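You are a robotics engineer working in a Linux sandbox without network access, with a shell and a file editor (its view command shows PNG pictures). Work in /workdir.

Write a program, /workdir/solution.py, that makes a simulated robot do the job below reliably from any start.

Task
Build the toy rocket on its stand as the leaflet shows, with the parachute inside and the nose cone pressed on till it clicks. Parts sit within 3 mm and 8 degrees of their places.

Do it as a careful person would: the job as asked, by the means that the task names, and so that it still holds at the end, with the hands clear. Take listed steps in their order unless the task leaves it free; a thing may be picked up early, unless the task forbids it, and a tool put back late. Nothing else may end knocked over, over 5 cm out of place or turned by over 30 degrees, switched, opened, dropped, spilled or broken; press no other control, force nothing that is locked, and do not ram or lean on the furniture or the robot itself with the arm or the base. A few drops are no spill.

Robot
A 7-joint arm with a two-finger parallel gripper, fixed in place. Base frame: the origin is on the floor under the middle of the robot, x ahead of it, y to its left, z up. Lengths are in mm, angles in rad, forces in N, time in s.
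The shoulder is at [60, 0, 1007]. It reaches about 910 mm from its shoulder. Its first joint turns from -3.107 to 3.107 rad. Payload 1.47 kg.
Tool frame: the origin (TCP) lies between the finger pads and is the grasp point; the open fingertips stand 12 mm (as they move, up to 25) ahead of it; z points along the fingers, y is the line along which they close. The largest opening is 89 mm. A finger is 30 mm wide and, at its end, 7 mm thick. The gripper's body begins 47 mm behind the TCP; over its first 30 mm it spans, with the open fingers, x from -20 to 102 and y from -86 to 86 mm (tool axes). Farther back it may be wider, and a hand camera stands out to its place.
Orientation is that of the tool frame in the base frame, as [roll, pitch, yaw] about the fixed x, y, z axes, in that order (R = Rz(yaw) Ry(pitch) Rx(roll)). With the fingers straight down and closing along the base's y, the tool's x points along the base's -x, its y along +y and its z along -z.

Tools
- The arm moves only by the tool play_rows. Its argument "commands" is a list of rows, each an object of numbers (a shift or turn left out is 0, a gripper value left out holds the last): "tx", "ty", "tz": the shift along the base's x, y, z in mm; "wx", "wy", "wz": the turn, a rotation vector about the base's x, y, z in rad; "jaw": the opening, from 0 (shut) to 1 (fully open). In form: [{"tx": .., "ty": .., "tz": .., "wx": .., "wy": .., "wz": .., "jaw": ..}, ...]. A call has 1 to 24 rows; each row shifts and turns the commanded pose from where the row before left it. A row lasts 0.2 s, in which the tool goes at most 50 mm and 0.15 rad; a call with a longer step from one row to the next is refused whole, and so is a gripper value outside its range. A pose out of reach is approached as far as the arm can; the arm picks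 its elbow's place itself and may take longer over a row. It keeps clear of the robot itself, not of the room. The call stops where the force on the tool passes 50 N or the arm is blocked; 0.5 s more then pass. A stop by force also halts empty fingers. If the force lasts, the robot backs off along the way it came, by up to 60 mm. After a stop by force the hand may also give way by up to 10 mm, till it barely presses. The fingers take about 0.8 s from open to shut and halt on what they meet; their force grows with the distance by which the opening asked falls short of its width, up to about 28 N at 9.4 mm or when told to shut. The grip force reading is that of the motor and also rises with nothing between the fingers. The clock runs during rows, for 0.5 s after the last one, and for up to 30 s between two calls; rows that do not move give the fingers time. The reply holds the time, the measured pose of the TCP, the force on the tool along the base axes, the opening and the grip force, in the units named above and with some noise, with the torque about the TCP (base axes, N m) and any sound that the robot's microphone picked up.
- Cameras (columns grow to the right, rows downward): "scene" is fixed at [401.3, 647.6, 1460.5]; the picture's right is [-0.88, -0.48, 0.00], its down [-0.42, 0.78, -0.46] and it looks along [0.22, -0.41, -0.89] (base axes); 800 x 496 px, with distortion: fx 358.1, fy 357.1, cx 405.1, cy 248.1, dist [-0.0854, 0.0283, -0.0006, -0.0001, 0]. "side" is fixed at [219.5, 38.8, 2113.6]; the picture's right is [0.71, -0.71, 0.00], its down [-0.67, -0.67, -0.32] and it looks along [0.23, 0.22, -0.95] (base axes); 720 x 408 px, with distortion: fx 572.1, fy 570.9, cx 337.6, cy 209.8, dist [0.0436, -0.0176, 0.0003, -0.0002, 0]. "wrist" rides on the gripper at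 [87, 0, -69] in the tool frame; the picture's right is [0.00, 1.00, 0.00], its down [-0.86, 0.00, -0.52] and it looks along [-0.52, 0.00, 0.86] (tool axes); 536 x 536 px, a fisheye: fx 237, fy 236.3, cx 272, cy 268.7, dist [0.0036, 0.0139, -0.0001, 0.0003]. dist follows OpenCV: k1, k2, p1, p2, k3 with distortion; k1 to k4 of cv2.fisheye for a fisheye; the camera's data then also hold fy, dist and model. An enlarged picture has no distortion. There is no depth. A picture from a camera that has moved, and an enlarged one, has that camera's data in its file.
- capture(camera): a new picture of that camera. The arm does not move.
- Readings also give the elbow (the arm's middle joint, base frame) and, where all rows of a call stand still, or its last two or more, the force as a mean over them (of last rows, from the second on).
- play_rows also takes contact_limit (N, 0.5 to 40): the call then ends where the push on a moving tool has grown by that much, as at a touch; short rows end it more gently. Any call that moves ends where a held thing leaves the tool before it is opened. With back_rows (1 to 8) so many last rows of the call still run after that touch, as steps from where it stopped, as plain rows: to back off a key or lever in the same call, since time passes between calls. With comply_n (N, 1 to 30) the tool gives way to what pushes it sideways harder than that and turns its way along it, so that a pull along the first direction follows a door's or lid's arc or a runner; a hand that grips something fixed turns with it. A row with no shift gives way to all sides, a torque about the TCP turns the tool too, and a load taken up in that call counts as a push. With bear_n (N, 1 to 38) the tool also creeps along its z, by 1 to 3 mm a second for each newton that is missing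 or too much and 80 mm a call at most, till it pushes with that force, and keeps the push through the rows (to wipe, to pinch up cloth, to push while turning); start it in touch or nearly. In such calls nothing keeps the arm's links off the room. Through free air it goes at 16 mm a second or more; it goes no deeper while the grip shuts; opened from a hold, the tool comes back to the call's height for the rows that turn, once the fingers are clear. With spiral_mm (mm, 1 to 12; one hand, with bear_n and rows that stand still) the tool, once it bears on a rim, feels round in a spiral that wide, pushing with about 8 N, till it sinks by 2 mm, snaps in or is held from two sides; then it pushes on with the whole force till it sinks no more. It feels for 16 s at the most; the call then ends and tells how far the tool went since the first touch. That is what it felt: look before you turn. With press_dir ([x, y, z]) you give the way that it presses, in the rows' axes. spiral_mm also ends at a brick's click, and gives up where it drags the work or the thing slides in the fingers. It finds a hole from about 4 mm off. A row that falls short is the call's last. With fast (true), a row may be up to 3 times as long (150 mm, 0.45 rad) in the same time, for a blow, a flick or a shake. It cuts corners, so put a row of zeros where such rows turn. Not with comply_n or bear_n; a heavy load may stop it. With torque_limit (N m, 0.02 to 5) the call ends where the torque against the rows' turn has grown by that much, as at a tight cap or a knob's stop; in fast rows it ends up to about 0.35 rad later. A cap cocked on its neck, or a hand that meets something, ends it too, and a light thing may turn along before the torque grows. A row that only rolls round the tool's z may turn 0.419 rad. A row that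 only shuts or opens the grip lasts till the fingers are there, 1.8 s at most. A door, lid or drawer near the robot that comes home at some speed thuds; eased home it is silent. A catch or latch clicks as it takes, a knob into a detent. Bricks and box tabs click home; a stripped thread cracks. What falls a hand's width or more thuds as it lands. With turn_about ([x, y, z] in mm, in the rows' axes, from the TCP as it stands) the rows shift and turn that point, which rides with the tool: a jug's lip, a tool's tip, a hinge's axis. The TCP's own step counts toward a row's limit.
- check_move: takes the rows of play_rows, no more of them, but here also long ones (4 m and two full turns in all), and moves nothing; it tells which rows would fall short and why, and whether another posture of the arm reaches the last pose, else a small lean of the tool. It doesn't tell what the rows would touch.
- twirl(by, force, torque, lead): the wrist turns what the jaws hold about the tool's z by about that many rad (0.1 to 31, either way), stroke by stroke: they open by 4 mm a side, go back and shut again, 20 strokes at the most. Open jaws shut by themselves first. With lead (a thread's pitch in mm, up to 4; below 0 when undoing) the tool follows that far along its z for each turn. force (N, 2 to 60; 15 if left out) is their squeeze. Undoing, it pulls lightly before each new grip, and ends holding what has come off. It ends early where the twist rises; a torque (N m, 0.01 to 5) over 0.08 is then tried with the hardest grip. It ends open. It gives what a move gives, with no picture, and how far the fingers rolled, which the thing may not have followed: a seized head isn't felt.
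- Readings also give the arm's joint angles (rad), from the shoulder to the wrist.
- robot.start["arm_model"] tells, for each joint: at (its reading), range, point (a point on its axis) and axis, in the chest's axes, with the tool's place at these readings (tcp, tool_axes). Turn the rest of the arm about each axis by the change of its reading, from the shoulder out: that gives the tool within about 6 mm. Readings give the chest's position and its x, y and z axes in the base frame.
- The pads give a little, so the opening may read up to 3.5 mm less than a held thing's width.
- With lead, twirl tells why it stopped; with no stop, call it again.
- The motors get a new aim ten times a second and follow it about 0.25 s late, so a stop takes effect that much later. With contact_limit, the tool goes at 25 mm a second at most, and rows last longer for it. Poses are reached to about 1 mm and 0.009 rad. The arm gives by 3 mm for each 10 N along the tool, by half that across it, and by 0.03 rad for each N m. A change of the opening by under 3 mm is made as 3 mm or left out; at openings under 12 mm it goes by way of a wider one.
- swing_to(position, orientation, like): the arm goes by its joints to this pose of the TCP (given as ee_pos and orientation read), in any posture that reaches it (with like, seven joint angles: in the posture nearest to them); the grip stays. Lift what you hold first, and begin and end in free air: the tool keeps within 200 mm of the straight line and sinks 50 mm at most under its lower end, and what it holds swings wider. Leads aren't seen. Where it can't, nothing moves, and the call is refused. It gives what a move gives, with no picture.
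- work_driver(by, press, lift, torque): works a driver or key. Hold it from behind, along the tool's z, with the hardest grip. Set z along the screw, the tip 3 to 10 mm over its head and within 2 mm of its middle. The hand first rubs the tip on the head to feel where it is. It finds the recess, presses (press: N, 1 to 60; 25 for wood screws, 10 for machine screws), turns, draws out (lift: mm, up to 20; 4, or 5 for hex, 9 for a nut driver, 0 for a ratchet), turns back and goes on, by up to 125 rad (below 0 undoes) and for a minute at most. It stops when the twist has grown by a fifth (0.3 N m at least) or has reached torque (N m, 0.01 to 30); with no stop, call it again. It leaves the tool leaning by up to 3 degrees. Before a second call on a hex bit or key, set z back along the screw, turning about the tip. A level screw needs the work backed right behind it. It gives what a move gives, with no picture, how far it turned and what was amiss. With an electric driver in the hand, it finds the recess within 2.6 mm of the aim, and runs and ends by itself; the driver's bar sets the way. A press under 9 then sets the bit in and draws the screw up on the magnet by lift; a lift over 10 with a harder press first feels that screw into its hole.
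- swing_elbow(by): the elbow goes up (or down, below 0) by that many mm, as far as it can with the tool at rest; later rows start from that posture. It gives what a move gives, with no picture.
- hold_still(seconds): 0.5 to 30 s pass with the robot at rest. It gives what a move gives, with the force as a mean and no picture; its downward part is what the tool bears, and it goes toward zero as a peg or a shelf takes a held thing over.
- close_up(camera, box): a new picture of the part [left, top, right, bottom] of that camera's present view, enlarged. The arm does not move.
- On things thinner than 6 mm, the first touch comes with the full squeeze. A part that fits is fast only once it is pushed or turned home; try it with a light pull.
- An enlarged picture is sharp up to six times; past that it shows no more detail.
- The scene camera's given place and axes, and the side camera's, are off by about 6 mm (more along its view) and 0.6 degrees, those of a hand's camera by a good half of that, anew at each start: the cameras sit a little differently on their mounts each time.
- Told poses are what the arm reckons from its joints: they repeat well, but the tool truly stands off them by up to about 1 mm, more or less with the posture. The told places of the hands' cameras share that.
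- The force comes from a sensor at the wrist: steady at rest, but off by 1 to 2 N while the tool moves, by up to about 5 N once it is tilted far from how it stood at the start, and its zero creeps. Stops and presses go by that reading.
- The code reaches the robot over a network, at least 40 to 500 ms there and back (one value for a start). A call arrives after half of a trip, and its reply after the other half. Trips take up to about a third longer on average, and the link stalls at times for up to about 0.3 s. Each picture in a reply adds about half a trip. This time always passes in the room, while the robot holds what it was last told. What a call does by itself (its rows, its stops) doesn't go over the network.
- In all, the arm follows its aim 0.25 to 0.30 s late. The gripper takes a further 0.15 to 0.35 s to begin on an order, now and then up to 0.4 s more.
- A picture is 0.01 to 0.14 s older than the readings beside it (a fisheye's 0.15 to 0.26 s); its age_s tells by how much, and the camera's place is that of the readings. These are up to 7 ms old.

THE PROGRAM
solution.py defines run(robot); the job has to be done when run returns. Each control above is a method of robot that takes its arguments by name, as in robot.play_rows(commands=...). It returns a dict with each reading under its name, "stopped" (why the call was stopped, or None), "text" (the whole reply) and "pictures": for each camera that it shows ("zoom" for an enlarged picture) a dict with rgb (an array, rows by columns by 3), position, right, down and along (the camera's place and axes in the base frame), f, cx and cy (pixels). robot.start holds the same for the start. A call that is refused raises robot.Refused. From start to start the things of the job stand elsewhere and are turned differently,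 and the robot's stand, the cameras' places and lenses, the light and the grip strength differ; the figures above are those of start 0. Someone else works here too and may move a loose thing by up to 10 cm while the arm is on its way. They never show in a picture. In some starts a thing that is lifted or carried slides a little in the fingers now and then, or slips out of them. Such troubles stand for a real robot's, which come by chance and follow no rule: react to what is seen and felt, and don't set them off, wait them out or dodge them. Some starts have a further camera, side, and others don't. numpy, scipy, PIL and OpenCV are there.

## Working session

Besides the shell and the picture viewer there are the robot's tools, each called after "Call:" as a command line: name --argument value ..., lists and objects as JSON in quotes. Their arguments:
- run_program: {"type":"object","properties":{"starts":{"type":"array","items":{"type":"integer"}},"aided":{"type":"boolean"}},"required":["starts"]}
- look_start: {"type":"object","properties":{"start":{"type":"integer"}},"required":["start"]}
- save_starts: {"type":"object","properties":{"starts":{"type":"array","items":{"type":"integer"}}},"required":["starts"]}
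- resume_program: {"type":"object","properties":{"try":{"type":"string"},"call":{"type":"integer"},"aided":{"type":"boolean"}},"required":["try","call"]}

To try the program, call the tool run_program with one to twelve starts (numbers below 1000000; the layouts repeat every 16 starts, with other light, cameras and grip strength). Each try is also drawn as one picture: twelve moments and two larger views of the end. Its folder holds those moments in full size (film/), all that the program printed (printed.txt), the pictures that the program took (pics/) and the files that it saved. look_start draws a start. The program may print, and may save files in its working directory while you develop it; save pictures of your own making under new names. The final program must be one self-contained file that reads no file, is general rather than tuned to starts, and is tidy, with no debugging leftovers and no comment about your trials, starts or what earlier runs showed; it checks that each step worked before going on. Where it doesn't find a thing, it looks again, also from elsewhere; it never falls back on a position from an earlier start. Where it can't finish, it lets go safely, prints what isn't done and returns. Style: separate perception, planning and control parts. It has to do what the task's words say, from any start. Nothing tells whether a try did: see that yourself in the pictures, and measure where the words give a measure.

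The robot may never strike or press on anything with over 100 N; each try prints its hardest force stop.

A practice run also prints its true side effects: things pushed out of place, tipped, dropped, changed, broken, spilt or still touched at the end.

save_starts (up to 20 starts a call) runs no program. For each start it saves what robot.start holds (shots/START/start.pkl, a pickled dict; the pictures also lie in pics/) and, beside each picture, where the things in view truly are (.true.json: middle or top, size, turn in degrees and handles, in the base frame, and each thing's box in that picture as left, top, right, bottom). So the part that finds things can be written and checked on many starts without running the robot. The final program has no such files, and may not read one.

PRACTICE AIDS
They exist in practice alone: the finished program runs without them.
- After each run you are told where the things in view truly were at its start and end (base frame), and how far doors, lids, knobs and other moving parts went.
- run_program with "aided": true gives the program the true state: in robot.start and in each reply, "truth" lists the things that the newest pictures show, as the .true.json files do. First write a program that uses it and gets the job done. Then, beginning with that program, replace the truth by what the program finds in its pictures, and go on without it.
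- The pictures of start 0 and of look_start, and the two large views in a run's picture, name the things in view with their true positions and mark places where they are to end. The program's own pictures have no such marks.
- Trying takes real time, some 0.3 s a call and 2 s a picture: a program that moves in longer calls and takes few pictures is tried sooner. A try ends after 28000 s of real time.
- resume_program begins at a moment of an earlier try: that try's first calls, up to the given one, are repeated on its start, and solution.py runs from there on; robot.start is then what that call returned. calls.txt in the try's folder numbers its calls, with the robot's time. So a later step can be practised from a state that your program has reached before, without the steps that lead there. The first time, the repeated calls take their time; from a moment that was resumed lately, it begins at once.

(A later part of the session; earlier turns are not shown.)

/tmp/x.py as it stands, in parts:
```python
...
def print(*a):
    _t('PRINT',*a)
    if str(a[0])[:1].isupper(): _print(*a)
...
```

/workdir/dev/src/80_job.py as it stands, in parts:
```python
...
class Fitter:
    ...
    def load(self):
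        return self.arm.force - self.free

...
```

```bash
cd /workdir/dev && cat src/60_plan.py
```

```text
class Obstacles:
    """The table and some things on it."""

    def __init__(self, things):
        self.solids = [(solid, thing.slack) for thing in things for solid in thing.solids]
        self.centres = np.array([s.pose(s.spans.mean(1)) for s, _ in self.solids]).reshape(-1, 3)
        self.sizes = np.array([np.linalg.norm(np.ptp(s.spans, axis=1)) / 2 + slack for s, slack in self.solids])

    def gap(self, points, enough=30.0):
        """The least distance from the points to anything, up to `enough`."""
        gap = min(enough, points[:, 2].min() - TABLE - 1.0)
        nearest = np.clip(self.centres, points.min(0), points.max(0))
        for k in np.flatnonzero(np.linalg.norm(nearest - self.centres, axis=1) < self.sizes + gap):
            solid, slack = self.solids[k]
            gap = min(gap, solid.distance(points).min() - slack)
        return gap


class Hand:
    """The hand's bulk at one opening, with what it carries (tool frame)."""

    def __init__(self, width, load=None):
        fingers, rest = hand_solids(width)
        self.fingers = np.vstack([solid.skin(6) for solid in fingers] + ([] if load is None else [load]))
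        self.rest = np.vstack([solid.skin(16) for solid in rest])

    def gap(self, pose, obstacles):
        return min(obstacles.gap(pose(self.fingers)), obstacles.gap(pose(self.rest), 34) - 4)

    def height(self, pose):
        return min(pose(self.fingers)[:, 2].min(), pose(self.rest)[:, 2].min()) - TABLE


class Fitting:
    """How a part is gripped, and how it goes on its base."""

    def __init__(self, thickness, floors, places, depth, least, crown, offsets=(0,), span=0.0):
        self.thickness = thickness      # its width between the fingers
        self.floors = floors            # heights on the part that the fingers may come down to
        self.offsets = offsets          # distances of the grip from the part's z
        self.places = places            # its seated poses in the base's frame
        self.depth = depth              # how far it slides from the first touch to its seat
        self.least = least              # how far it has to be in before it may be let go
        self.crown = np.array(crown)    # where the fingertips push it home
        self.span = span                # and how far open they are for that


def all_round(z, count=24, x=0.0):
    return [spun(Pose(None, UP * z), k * 2 * math.pi / count) @ Pose(None, (x, 0, 0)) for k in range(count)]


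FITTINGS = {STAND: Fitting(8, [29], [], 0, 0, (0, 0, 56)),
            TAIL: Fitting(42, [26], all_round(26, 4), 30, 20, (0, 0, 73)),
            FIN: Fitting(2.9, [18], all_round(4, 4, 12.4), 52, 14, (22.5, 0, 45.6), offsets=(27.5, 34)),
            TUBE: Fitting(42, [60], all_round(56), 17, 12, (0, 0, 93.6), span=28),
            PARACHUTE: Fitting(31.5, [44], all_round(18), 77, 30, (0, 0, 79)),
            NOSE: Fitting(42, [14, 9], all_round(83), 12, 5, (0, 0, 75))}
LIFTS = {FIN: 30, STAND: 8}
HEADROOM = 110.0                                # the hand crosses the table this high, over any loose part
WIDE_SPARE, NARROW_SPARE = 22.0, 9.5            # how much wider than a part the fingers come, and in tight places
RELEASE_SPARE = 10.0                            # how much wider they leave it
STANDING, LYING, ANYHOW = 'standing', 'lying', 'anyhow'     # the manners in which a part is set down

# A cost, two opposite points on a fin's edges, and leans of the tool. The first lets the fin be stood up.
LEANS = (0, -0.2, 0.2, -0.4, 0.4, -0.6, 0.6, -0.8, 0.8)
FIN_PINCHES = [(0.0, (0, 0, 17), (47.5, 0, 17), (-1.01, 1.01)),
               (0.0, (3, 0, 0), (3, 0, 51.2), LEANS), (0.4, (7, 0, 0), (7, 0, 51.2), LEANS),
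               (0.6, (0, 0, 6), (47.5, 0, 6), LEANS), (0.5, (0, 0, 15), (47.5, 0, 15), LEANS),
               (1.2, (0.6, 0, 1.3), (29.4, 0, 35.1), LEANS)]
FIN_NIPS = [(43, 6), (43, 16), (34, 24), (25, 32), (16, 40), (30, 4), (16, 4)]      # spots on the rim of its plate


def lean_of(pose):
    return angle_between(pose.axis, -UP)


def raised(pose, height):
    return pose.shifted(UP * height)


def backed(pose, distance):
    return pose.shifted(-pose.axis * distance)


class Grip:
    """A way to hold a part: the tool's pose in the part's frame before the fingers shut, and after."""

    def __init__(self, width, spare, before, shut, style, by_edges=False):
        self.width, self.opening, self.open, self.shut = width, width + spare, before, shut
        self.style = style              # grips of one style differ only by a turn that the part does not show
        self.by_edges = by_edges

    def resembles(self, other):
        return np.linalg.norm(self.open.p - other.open.p) < 8 and np.linalg.norm(self.open.R - other.open.R) < 0.25


def grips(thing):
    """All the ways to hold a thing by its sides as it stands or lies, with their costs."""
    part, fitting = thing.part, FITTINGS[thing.part]
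    if part is FIN or part is STAND:
        spins = np.arange(0, 6.28, math.pi if part is FIN else QUARTER)
    elif abs(thing.pose.axis[2]) > 0.9:
        spins = np.arange(24) * math.pi / 12
    else:
        spins = bearing(thing.pose.R[2]) + np.array([0, math.pi])
    pitches = np.radians(np.arange(-42, 43, 6) if thing.upright else np.arange(-180, 180, 6))
    overlaps = [13] if thing.upright else [13, 8]
    rolls = [0, -0.035, 0.035, -0.06, 0.06] if thing.base else [0]      # a fin has that much play in its holder
    for offset, floor, overlap, spin, pitch, roll in itertools.product(
            fitting.offsets, fitting.floors, overlaps, spins, pitches, rolls):
        height = floor + overlap * abs(math.cos(pitch)) + 16.3 * abs(math.sin(pitch))
        anchor = Pose(turn(UP * spin) @ turn([0, pitch, 0]) @ DOWNWARD, (offset, 0, height))
        shut = backed(anchor, fingertip(fitting.thickness) - overlap)
        before = shut.turned(turn([roll, 0, 0]), np.array([offset, 0, 6.0]))
        cost = 1.5 * pitch ** 2 + 0.05 * (13 - overlap) + 0.03 * (offset - fitting.offsets[0]) + 25 * abs(roll)
        cost += 2.5 * (part is FIN and not spin)        # the camera is to see the fin's bar
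        if lean_of(thing.pose @ before) < 0.9:
            style = offset, floor, overlap, pitch, part.period and spin
            yield cost, Grip(fitting.thickness, WIDE_SPARE, before, shut, style)
            yield cost + 1, Grip(fitting.thickness, NARROW_SPARE, before, shut, style)


def nips(fin):
    """The ways to take a fin by just a bit of its plate, clear of the bar, with their costs."""
    width = FITTINGS[FIN].thickness
    bar, tip = np.array([(x, 0, z) for x in (0, 5.5) for z in range(0, 53, 4)]), fingertip(width)
    for (x, z), spin, pitch, aside in itertools.product(FIN_NIPS, (0, math.pi), np.radians(range(0, 360, 15)), (0, -9, 9)):
        tool = Pose(turn(UP * spin) @ turn([0, pitch, 0]) @ DOWNWARD, (x, 0, z)) @ Pose(None, (aside, 0, 4 - tip))
        across, _, along = tool.inv()(bar).T
        if lean_of(fin.pose @ tool) < 0.9 and not ((np.abs(across) < 16.3) & (along < tip)).any():
            yield 2 + 0.03 * abs(aside), Grip(width, NARROW_SPARE, tool, tool, (x, z, spin, pitch, aside))


def pinches(fin):
    """The ways to take a lying fin by two of its edges with the very fingertips, with their costs."""
    face = np.array([0, math.copysign(1, fin.pose.R[2, 1]), 0])
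    for (cost, a, b, leans), hand, depth in itertools.product(FIN_PINCHES, (-1, 1), (4, 1.5, -0.6, -2.5)):
        a, b = np.array(a), np.array(b)
        width, across = np.linalg.norm(b - a), hand * unit(b - a)
        for lean in leans:
            axes = np.c_[np.cross(face, across), across, -face] @ turn([0, lean, 0])
            lowest = np.array([-16.3 * np.sign(lean), 0, fingertip(width)])
            for contact in ([-12.5 * np.sign(lean)] if lean else [0, -6, 6, -11.5, 11.5]):
                contact = np.array([contact, 0, fingertip(width) - 2])
                tool = Pose(axes, (a + b) / 2 - axes @ contact)
                tool = tool.shifted(-face * (tool(lowest) @ face + depth))
                if lean_of(fin.pose @ tool) < 1.1:
                    yield (cost + 0.25 * (4 - depth) + 1.5 * (depth < -1) + 0.03 * abs(contact[0]),
                           Grip(width, NARROW_SPARE, tool, tool, (*a, hand, lean, contact[0]), True))


class Planner:
    """Chooses grips, places and routes that are in reach and touch nothing."""

    def __init__(self, kinematics):
        self.kinematics = kinematics

    def arm_gap(self, joints, obstacles):
        _, points, axes = self.kinematics.forward(joints)
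        spine = [points[5] - back * axes[4] for back in range(0, 330, 55)] + [(points[5] + points[6]) / 2]
        return obstacles.gap(np.array(spine), 85) - 55

    def strain(self, poses, hand, obstacles):
        """How awkward the worst of these tool poses is; infinite if one is out of reach or collides."""
        worst = 0.0
        for pose in poses:
            gap = hand.gap(pose, obstacles)
            joints = self.kinematics.posture(pose) if gap > 0.3 else None
            if joints is None or self.arm_gap(joints, obstacles) < 5:
                return math.inf
            worst = max(worst, 2 / (gap + 2) + self.kinematics.awkwardness(joints))
        return worst

    @staticmethod
    def shortfall(part, grip, base):
        """How far above its seat the part has to be let go, because the hand meets the base."""
        fitting = FITTINGS[part]
        hand, alone = Hand(fitting.thickness), Obstacles([Thing(base.part, Pose(None, UP * 1000), 0.0)])
        seated = raised(fitting.places[0] @ grip, 1000)
        for height in np.arange(0, fitting.depth - fitting.least + 0.1, 1.0):
            if hand.gap(raised(seated, height), alone) > 1.4:
                return height
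        return None

    @staticmethod
    def hover(tool, place, base):
        """Where the tool waits over a seat, a little aside, so that the camera sees both part and base."""
        aside = unit((tool(CAMERA_MOUNT.p) - tool.p) * [1, 1, 0])
        return raised(tool, base.part.height - place.p[2] + 16).shifted(-18 * aside)

    def placing(self, part, grip, base, places, things):
        """The best of the places for a part held with this grip: (cost, place, shortfall), or None."""
        fitting, short = FITTINGS[part], self.shortfall(part, grip, base)
        if short is None or part is not NOSE and lean_of(grip) > 0.65:
            return None
        obstacles = Obstacles([thing for thing in things if thing.root is not base.root or thing.base is None and thing is not base])
        hand, best = Hand(fitting.thickness + RELEASE_SPARE), None
        options = []
        for place in places:
            stance = stance_of(base.pose @ place @ grip)
            options.append((0.15 * abs(stance[5]) + 0.5 * abs(stance[3]) + max(stance[4], 0), place))
        for cost, place in sorted(options, key=first):
            if best and cost >= best[0]:
                break
            tool = base.pose @ place @ grip
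            last = raised(tool, short)
            cost += self.strain([last, raised(self.hover(tool, place, base), 25), backed(last, 45)], hand, obstacles)
            if cost < (best[0] if best else math.inf):
                best = cost, place
        return best and (best[0] + (0.8 + 0.01 * short) * (short > 0), best[1], short)

    @staticmethod
    def resting(part, grip, manner):
        """The pose in which a part held with this grip comes down on the table, over the origin."""
        if manner is ANYHOW:        # a fin is tilted, so that it falls flat
            rest = Pose(turn([0.4 * (part is FIN), 0, 0]) @ DOWNWARD @ grip.R.T)
            return rest.shifted(UP * (TABLE - rest(part.corners)[:, 2].min()) - rest(part.centre) * [1, 1, 0])
        spins = [0] if manner is STANDING or part is FIN else np.arange(36) * math.pi / 18
        rests = [spun(rest, spin) for rest in (part.rests[:1] if manner is STANDING else part.rests[1:]) for spin in spins]
        return raised(min(rests, key=lambda rest: lean_of(rest @ grip)), TABLE)

    def parking(self, part, grip, width, manner, sites, things):
        """The best pose on the table for a part held with this grip: (cost, pose), or None.

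        If it is to lie, its top points toward the robot, from where it is easily stood up.
        """
        rest, hand, obstacles = self.resting(part, grip, manner), Hand(width + RELEASE_SPARE), Obstacles(things)
        sink = max(0, -hand.height(rest @ grip))       # the fingertips may meet the table a little before the part
        if lean_of(rest @ grip) > 0.95 or sink > {STANDING: 3, LYING: 10, ANYHOW: 30}[manner]:
            return None
        for rank, site in enumerate(sites):
            yaws = azimuth(site) + (math.pi - bearing(rest.axis) + np.array([0, -0.3, 0.3]) if manner is LYING else
                                    np.arange(12) * math.pi / 6)
            options = []
            for yaw in yaws:
                pose = Pose.upright(*site[:2], 0, yaw) @ rest
                tool = pose @ grip
                cost = self.strain([raised(tool, sink + 4), raised(tool, 40), backed(tool, 45)], hand, obstacles)
                if manner is LYING and cost < math.inf:
                    later = Pose.upright(*site[:2], TABLE + 20, bearing(-pose.axis)) @ Pose(turn([0, -1, 0]) @ DOWNWARD)
                    cost += self.strain([backed(later, 15), backed(later, 75)], hand, obstacles)
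                options.append((cost + 0.15 * abs(stance_of(tool)[5]) + 0.2 * rank, pose))
            best = min(options, key=first)
            if best[0] < math.inf:
                return best
        return None

    def picking(self, thing, things, choices, plan_placing):
        """The best of some grips on a thing, or None. `plan_placing(grip)` begins with the cost of putting it down."""
        obstacles = Obstacles([other for other in things if other is not thing])
        itself = Obstacles([Thing(thing.part, thing.pose, 0.0)])
        aside = self.sidestep(thing, things)
        options, hands, placings, best, bound = [], {}, {}, (math.inf, None), math.inf
        for cost, grip in choices:
            tool = thing.pose @ grip.open
            cost += 3 * lean_of(tool) ** 2 + 0.1 * abs(stance_of(tool)[5]) + 2 * sum(map(grip.resembles, thing.misses))
            options.append((cost, grip))
        for cost, grip in sorted(options, key=first):
            tool = thing.pose @ grip.open
            if cost >= bound:
                break
            hand = hands[grip.opening] = hands.get(grip.opening) or Hand(grip.opening)
            if itself.gap(tool(hand.rest)) < 5:
                continue
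            cost += self.strain([tool, self.approach(thing, grip), *self.lift(thing, tool, aside)], hand, obstacles)
            if cost < best[0]:
                if grip.style not in placings:
                    placings[grip.style] = (plan_placing(grip) or [math.inf])[0]
                if cost + placings[grip.style] < best[0]:
                    best, bound = (cost + placings[grip.style], grip), cost + min(placings[grip.style], 1.0)
        return best[1]

    @staticmethod
    def approach(thing, grip):
        """The tool's pose just before the fingers come level with the thing."""
        nearest = grip.open.inv()(thing.part.skin)[:, 2].min()
        return backed(thing.pose @ grip.open, fingertip(grip.width) - nearest + (20 if grip.by_edges else 10))

    @staticmethod
    def sidestep(thing, things):
        """The level shift, mostly none, that takes a fallen thing out from under the rocket's fins."""
        skin = thing.pose(thing.part.skin)
        obstacles = Obstacles([other for other in things if other.root.part is STAND and other is not thing])

        def merit(shift):
            path = [shift / 2 + 6 * UP] + [shift + height * UP for height in range(6, 50, 6)]
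            return min(obstacles.gap(skin + step, 0) for step in path) - 0.04 * np.linalg.norm(shift)
        return max([0 * UP] + [length * heading(k * math.pi / 6) for length in (25, 50) for k in range(12)], key=merit)

    @staticmethod
    def lift(thing, tool, aside):
        """The tool's poses as it takes a thing off its support; a fin leaves its holder along the pads."""
        rise = LIFTS.get(thing.part, 20) * (UP - (UP @ tool.R[:, 1]) * tool.R[:, 1])
        return [tool.shifted(step) for step in [5 * UP, 5 * UP + aside] * bool(aside.any()) + [aside + rise]]

    def pushing(self, thing, things):
        """The tool's pose, in the seated thing's frame, with the fingertips on its crown; or None."""
        fitting, seat = FITTINGS[thing.part], thing.base.pose @ thing.place
        hand = Hand(fitting.span)
        obstacles = Obstacles([Thing(other.part, other.pose, 0.0 if other.base else other.slack)
                               for other in things if other is not thing])
        crown, best = seat(fitting.crown), (math.inf, None)
        for lean in (0, 0.15, 0.3):
            for spin in np.arange(24) * math.pi / 12:
                sideways = heading(azimuth(crown) + QUARTER)
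                tool = Pose(turn(-lean * sideways) @ turn(UP * (seat.yaw + spin)) @ DOWNWARD, crown)
                tool = backed(tool, fingertip(fitting.span))
                cost = 5 * lean + 0.15 * abs(stance_of(tool)[5])
                if cost < best[0]:
                    cost += self.strain([tool, raised(tool, thing.pose.p[2] - seat.p[2] + 25)], hand, obstacles)
                    best = min(best, (cost, seat.inv() @ tool), key=first)
        return best[1]

    @staticmethod
    def escapes(thing, others, table):
        """The level shifts by which a thing can slide to where there is more room, the best first."""
        skin, floor = thing.pose(thing.part.skin) + UP * 4, thing.floor
        obstacles, bulk = Obstacles(others), np.vstack([other.pose(other.part.skin) for other in others])
        bulk = bulk[bulk[:, 2] > floor + 4]
        easy = thing.pose.R[:, 1 if thing.part is FIN else 2]       # this way a fin topples, and a round part won't roll
        options, before = [], min(0, obstacles.gap(skin))
        for way in map(heading, np.arange(24) * math.pi / 12):
            squeeze, shifts = 0.0, []
            for length in range(10, 121, 10):
                end, squeeze = thing.centre + length * way, max(squeeze, before - obstacles.gap(skin + length * way))
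                if squeeze > 5:
                    break
                room = (np.hypot(*(bulk - end)[:, :2].T) - 0.55 * np.minimum(bulk[:, 2] - floor, 130)).min()
                cost = max(0, 55 - room) + 0.25 * length + 10 * squeeze - 30 * abs(way @ easy)
                cost += max(0, abs(radius(end) - 520) - 160) + 3 * max(0, 60 - table.depth(end))
                shifts += [(cost, length * way)] * (length >= 30)
            options += shifts[:1] + sorted(shifts[1:], key=first)[:1]
        return [shift for _, shift in sorted(options, key=first)]

    def nudging(self, thing, things, table):
        """How to push a thing that offers no grip with the shut fingers: (the tool's pose, its shift), or None."""
        others = [other for other in things if other is not thing]
        hand, obstacles, itself = Hand(0), Obstacles(others), Obstacles([Thing(thing.part, thing.pose, 0.0)])
        level = thing.floor + np.clip(0.3 * np.ptp(thing.pose(thing.part.corners)[:, 2]), 2.5, 10)
        leans = [0 * UP] + [lean * heading(k * QUARTER) for lean in (0.35, 0.7, 1.0) for k in range(4)]
        for shift in self.escapes(thing, others, table):
            way, options = unit(shift), []
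            for lean, quarters, aside in itertools.product(leans, range(4), (0, -1, 1)):
                axes = turn(UP * bearing(way)) @ turn(lean) @ turn(UP * quarters * QUARTER) @ DOWNWARD
                tips = hand.fingers @ axes.T
                tool = Pose(axes, np.r_[thing.centre[:2], level] - tips[tips[:, 2] < tips[:, 2].min() + 0.5].mean(0))
                tool = tool.shifted(np.cross(UP, way) * aside * (11 if quarters % 2 else 4))
                starts = (tool.shifted(-gap * way) for gap in range(15, 100, 5))
                start = next((pose for pose in starts if itself.gap(raised(pose, 4)(hand.fingers), 10) > 4), None)
                if start and min(itself.gap(backed(start, 20)(hand.fingers)), itself.gap(start(hand.rest)) - 6) > 4:
                    path = [start.shifted(share * (shift + 4 * way)) for share in (1, 0.67, 0.33, 0)] + [backed(start, 70)]
                    cost = np.linalg.norm(lean) + 0.5 * abs(aside) + 0.5 * (quarters % 2 == 0)
                    options.append((cost + self.strain(path, hand, obstacles), start, shift + 4 * way))
            best = min(options, key=first, default=[math.inf])
            if best[0] < math.inf:
                return best[1:]
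        return None

    @staticmethod
    def sites(near, things, table, run=0):
        """Free spots where the hand can work all round, with `run` mm of free way toward the robot; the best first."""
        points = plane_grid((-600, -700), (800, 700), 15).reshape(-1, 3)
        reach = np.hypot(*(points - SHOULDER)[:, :2].T)
        points = points[(reach > 420 + run / 4) & (reach < 620) & (table.depth(points) > 80)]
        inward = unit((SHOULDER - points) * [1, 1, 0])
        room = np.min([thing.part.distance(thing.pose.inv()(points + inward * back + UP * 5)) - 45 * (thing.part is LEAFLET)
                       for thing in things for back in range(0, run + 1, 40)], axis=0)
        cost = np.linalg.norm(points - near, axis=1) + 5 * np.maximum(0, 115 - room) + 30 * np.maximum(0, 75 - room)
        cost[room < (50 if run else 75)] = math.inf
        sites = []
        while np.isfinite(cost).any() and len(sites) < 6:
            sites.append(points[np.argmin(cost)])
            cost[np.linalg.norm(points - sites[-1], axis=1) < 60] = math.inf
        return sites

    def lookout(self, point, hand, obstacles):
        """A tool pose from which the camera looks down on a point."""
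        for height, back in itertools.product((150, 200, 260, 320), (95, 150, 30, 250)):
            distance = np.clip(radius(point) - back, 290, 620)
            pose = pose_of([*(SHOULDER + distance * heading(azimuth(point)))[:2], TABLE + height, 0, -0.3, 0])
            if hand.gap(pose, obstacles) > 25 and self.kinematics.posture(pose) is not None:
                return pose
        raise Trouble('there is no place to look from')

    def waypoint(self, stance, height, inward):
        """A stance lifted to a height and drawn in, at least as far as the arm's reach asks."""
        point = np.r_[stance[:2], max(stance[2], height)]
        for pull in np.arange(inward, 250, 20):
            distance = max(radius(point) - pull, min(radius(point), 400))
            lifted = np.r_[(SHOULDER + distance * heading(azimuth(point)))[:2], point[2], stance[3:]]
            if self.kinematics.posture(pose_of(lifted)) is not None:
                break
        return lifted

    def route(self, joints, start, goal, hand, obstacles, headroom, by_joints, margin):
        """A way from the stance `start` to the tool pose `goal`: up, across and down; None if there is none.

        It is a list of stances, each with the posture to swing into, or with None for a straight move.
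        Swinging across keeps the elbow up, which straight moves let wander to the side.
        """
        end = stance_of(goal)
        ends = [(pose.p, hand.gap(pose, obstacles), hand.height(pose)) for pose in (pose_of(start), goal)]

        def clear(pose, q, least):
            need = min([margin] + [gap - 1 + 0.01 * margin * np.linalg.norm(pose.p - p) for p, gap, _ in ends])
            floor = min([headroom] + [low - 3 + 1.5 * max(0, math.hypot(*(pose.p - p)[:2]) - 30) for p, _, low in ends])
            return (hand.gap(pose, obstacles) >= max(need, least) and hand.height(pose) >= floor
                    and self.arm_gap(q, obstacles) >= 0)

        def follow(stances, swung):
            legs, q = [], joints
            for k, (a, b) in enumerate(zip(stances, stances[1:])):
                if k == swung:
                    posture = self.kinematics.posture(pose_of(b))
                    if posture is None or not all(clear(self.kinematics.forward(step)[0], step, margin + 10)
                                                  for step in np.linspace(q, posture, 30)):
                        return None
                    q = posture
                    legs.append((b, posture))
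                elif np.abs(a - b).max() > 1e-6:
                    for pose in blend(a, b, 22):
                        q, miss = self.kinematics.solve(pose, q, 6)
                        if miss > 3 or not clear(pose, q, -math.inf):
                            return None
                    legs.append((b, None))
            return legs

        def ways():
            short = np.linalg.norm((end - start)[:2]) < 130 and np.linalg.norm((end - start)[3:]) < 1.2
            if short or not by_joints:
                yield [start, end], None
            for swung, inward in itertools.product((1, None) if by_joints else (None,), (0, 120)):
                for height in np.arange(min(start[2], end[2]), TABLE + 420, 25):
                    yield [start, self.waypoint(start, height, inward), self.waypoint(end, height, inward), end], swung

        return next((legs for legs in itertools.starmap(follow, ways()) if legs is not None), None)
```

```bash
cd /workdir/dev && python3 - <<'EOF'
import pickle,glob
k=pickle.load(open('/workdir/runs/025_start33/o015.pkl','rb')); print({a:(b if a!='rgb' else 0) for a,b in k['data'].items() if a in('model','dist','f','fy')}, list(k['data']))
k=pickle.load(open('/workdir/runs/025_start33/o014.pkl','rb')); print({a:(b if a!='rgb' else 0) for a,b in k['data'].items() if a in('model','dist','f','fy')})
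EOF
awk 'length>120{print FILENAME":"FNR": "length}' src/*.py | wc -l; awk 'length>120{print FILENAME":"FNR":"$0}' src/*.py; grep -n "print(" src/*.py
```

```text
{'f': 357.4} ['position', 'right', 'down', 'along', 'f', 'cx', 'cy', 'age_s', 'rgb']
{'f': 237.0, 'fy': 236.3, 'dist': array([ 0.0036,  0.0139, -0.0001,  0.0003]), 'model': 'fisheye'}
25
src/20_parts.py:42:                points = [size * heading(a) + UP * z for a in around for z in ticks[2]] + [UP * z for z in self.spans[2]]
src/40_survey.py:132:    return max((fit_pose(sightings, guess, guess, [10, 10, 0.5, 0.001, 0.001, 0.03], (5, 4, 3, 2)) for guess in guesses),
src/45_refine.py:23:            pivot, spread = Pose(None, guess(part.centre)), [8, 8, 0.3 if part is FIN else 1, 0.004, 0.004, 0.15 if part.period else 1e-4]
src/45_refine.py:27:            spread = [0.7, 8, 8, 0.15, 0.01, 0.01] if part is FIN else [1.5, 8, 8, 0.15, 0.04, 0.15 if part.period else 1e-4]
src/45_refine.py:64:    _, labels, stats, _ = cv2.connectedComponentsWithStats(cv2.morphologyEx(mask.astype(np.uint8), cv2.MORPH_OPEN, np.ones((5, 5))))
src/45_refine.py:133:        guesses = [offset.turned(turn([0, k * 0.07, 0]), pads.p).shifted(slide * unit(down * [1, 0, 1])) for k in range(-5, 6)]
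src/45_refine.py:134:        fits += [fit_pose([sighting], guess, pads, spread) for guess in best_matches([sighting], guesses, 2, np.eye(3)[::2])[:2]]
src/50_kinematics.py:84:                joints, _ = self.solve(pose_of(home + np.array([share] * 3 + [aside, share, 1]) * (goal - home)), joints, 3)
src/60_plan.py:129:    for (x, z), spin, pitch, aside in itertools.product(FIN_NIPS, (0, math.pi), np.radians(range(0, 360, 15)), (0, -9, 9)):
src/60_plan.py:198:        obstacles = Obstacles([thing for thing in things if thing.root is not base.root or thing.base is None and thing is not base])
src/60_plan.py:221:        rests = [spun(rest, spin) for rest in (part.rests[:1] if manner is STANDING else part.rests[1:]) for spin in spins]
src/60_plan.py:322:        easy = thing.pose.R[:, 1 if thing.part is FIN else 2]       # this way a fin topples, and a round part won't roll
src/60_plan.py:353:                    path = [start.shifted(share * (shift + 4 * way)) for share in (1, 0.67, 0.33, 0)] + [backed(start, 70)]
src/60_plan.py:368:        room = np.min([thing.part.distance(thing.pose.inv()(points + inward * back + UP * 5)) - 45 * (thing.part is LEAFLET)
src/70_arm.py:14:    speeds = [1.0] * math.ceil(length) if length < 0.3 else [0.3, 0.7] + [1.0] * max(0, math.ceil(length - 2)) + [0.7, 0.3]
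src/70_arm.py:22:    return [pose_of(start + share * (goal - start)) for share in eased(max(np.linalg.norm(b.p - a.p) / speed, swing / 0.125))]
src/80_job.py:19:        everything = [self.leaflet, self.holder, *self.fins, self.stand, self.nose, self.parachute, self.tail, self.tube]
src/80_job.py:78:        for by_joints, height, margin in ((headroom > 0, headroom, 14), (False, headroom, 14), (True, 0, 4), (False, 0, 4)):
src/80_job.py:198:        for point in sorted([thing.centre + aside, thing.centre - aside], key=lambda p: np.linalg.norm(p - self.arm.pose.p)):
src/80_job.py:206:        for slot in [bench.holder.pose @ place for place in FIN_PLACES if part is FIN and bench.holder.pose is not None]:
src/80_job.py:325:        """Feels its way down by up to `depth` mm. Tells whether the hand or what it holds has come to bear on something."""
src/80_job.py:447:            self.mover.slide(raised(seated, max(arm.aim.p[2] - seated.p[2], base.part.height - place.p[2] + 6)), 8, rest=0)
src/80_job.py:491:        self.mover.travel(raised(pose @ bench.offset.inv(), LIFTS.get(part, 20)), headroom=HEADROOM * (part is not STAND))
src/80_job.py:533:        grip = base and self.planner.picking(thing, things, choices, lambda grip: self.plan_placing(thing, grip.shut, base))
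src/80_job.py:540:            grip = grip or self.planner.picking(thing, things, choices, lambda grip: parking(grip.shut, grip.width, manner))
src/80_job.py:330:            print('  touch', self.arm.pose.p.round(1), self.load.round(1))
src/80_job.py:380:            print('  inside', round(inside, 1), error.round(2)[:2], force.round(1))
src/80_job.py:407:            print('  press', round(left, 2), force.round(1))
src/80_job.py:454:            print(thing.part.name, 'left', round(left, 2), 'planned', short)
src/80_job.py:483:        print(thing.part.name, 'pushed, left', round(left, 2), arm.clicked)
src/80_job.py:677:                print('Trying again:', trouble)
src/80_job.py:705:            print('Giving up:', error if isinstance(error, Trouble) else repr(error))
src/80_job.py:707:    print('Not fitted: ' + ', '.join(missing) if missing else 'The rocket is built.')
```

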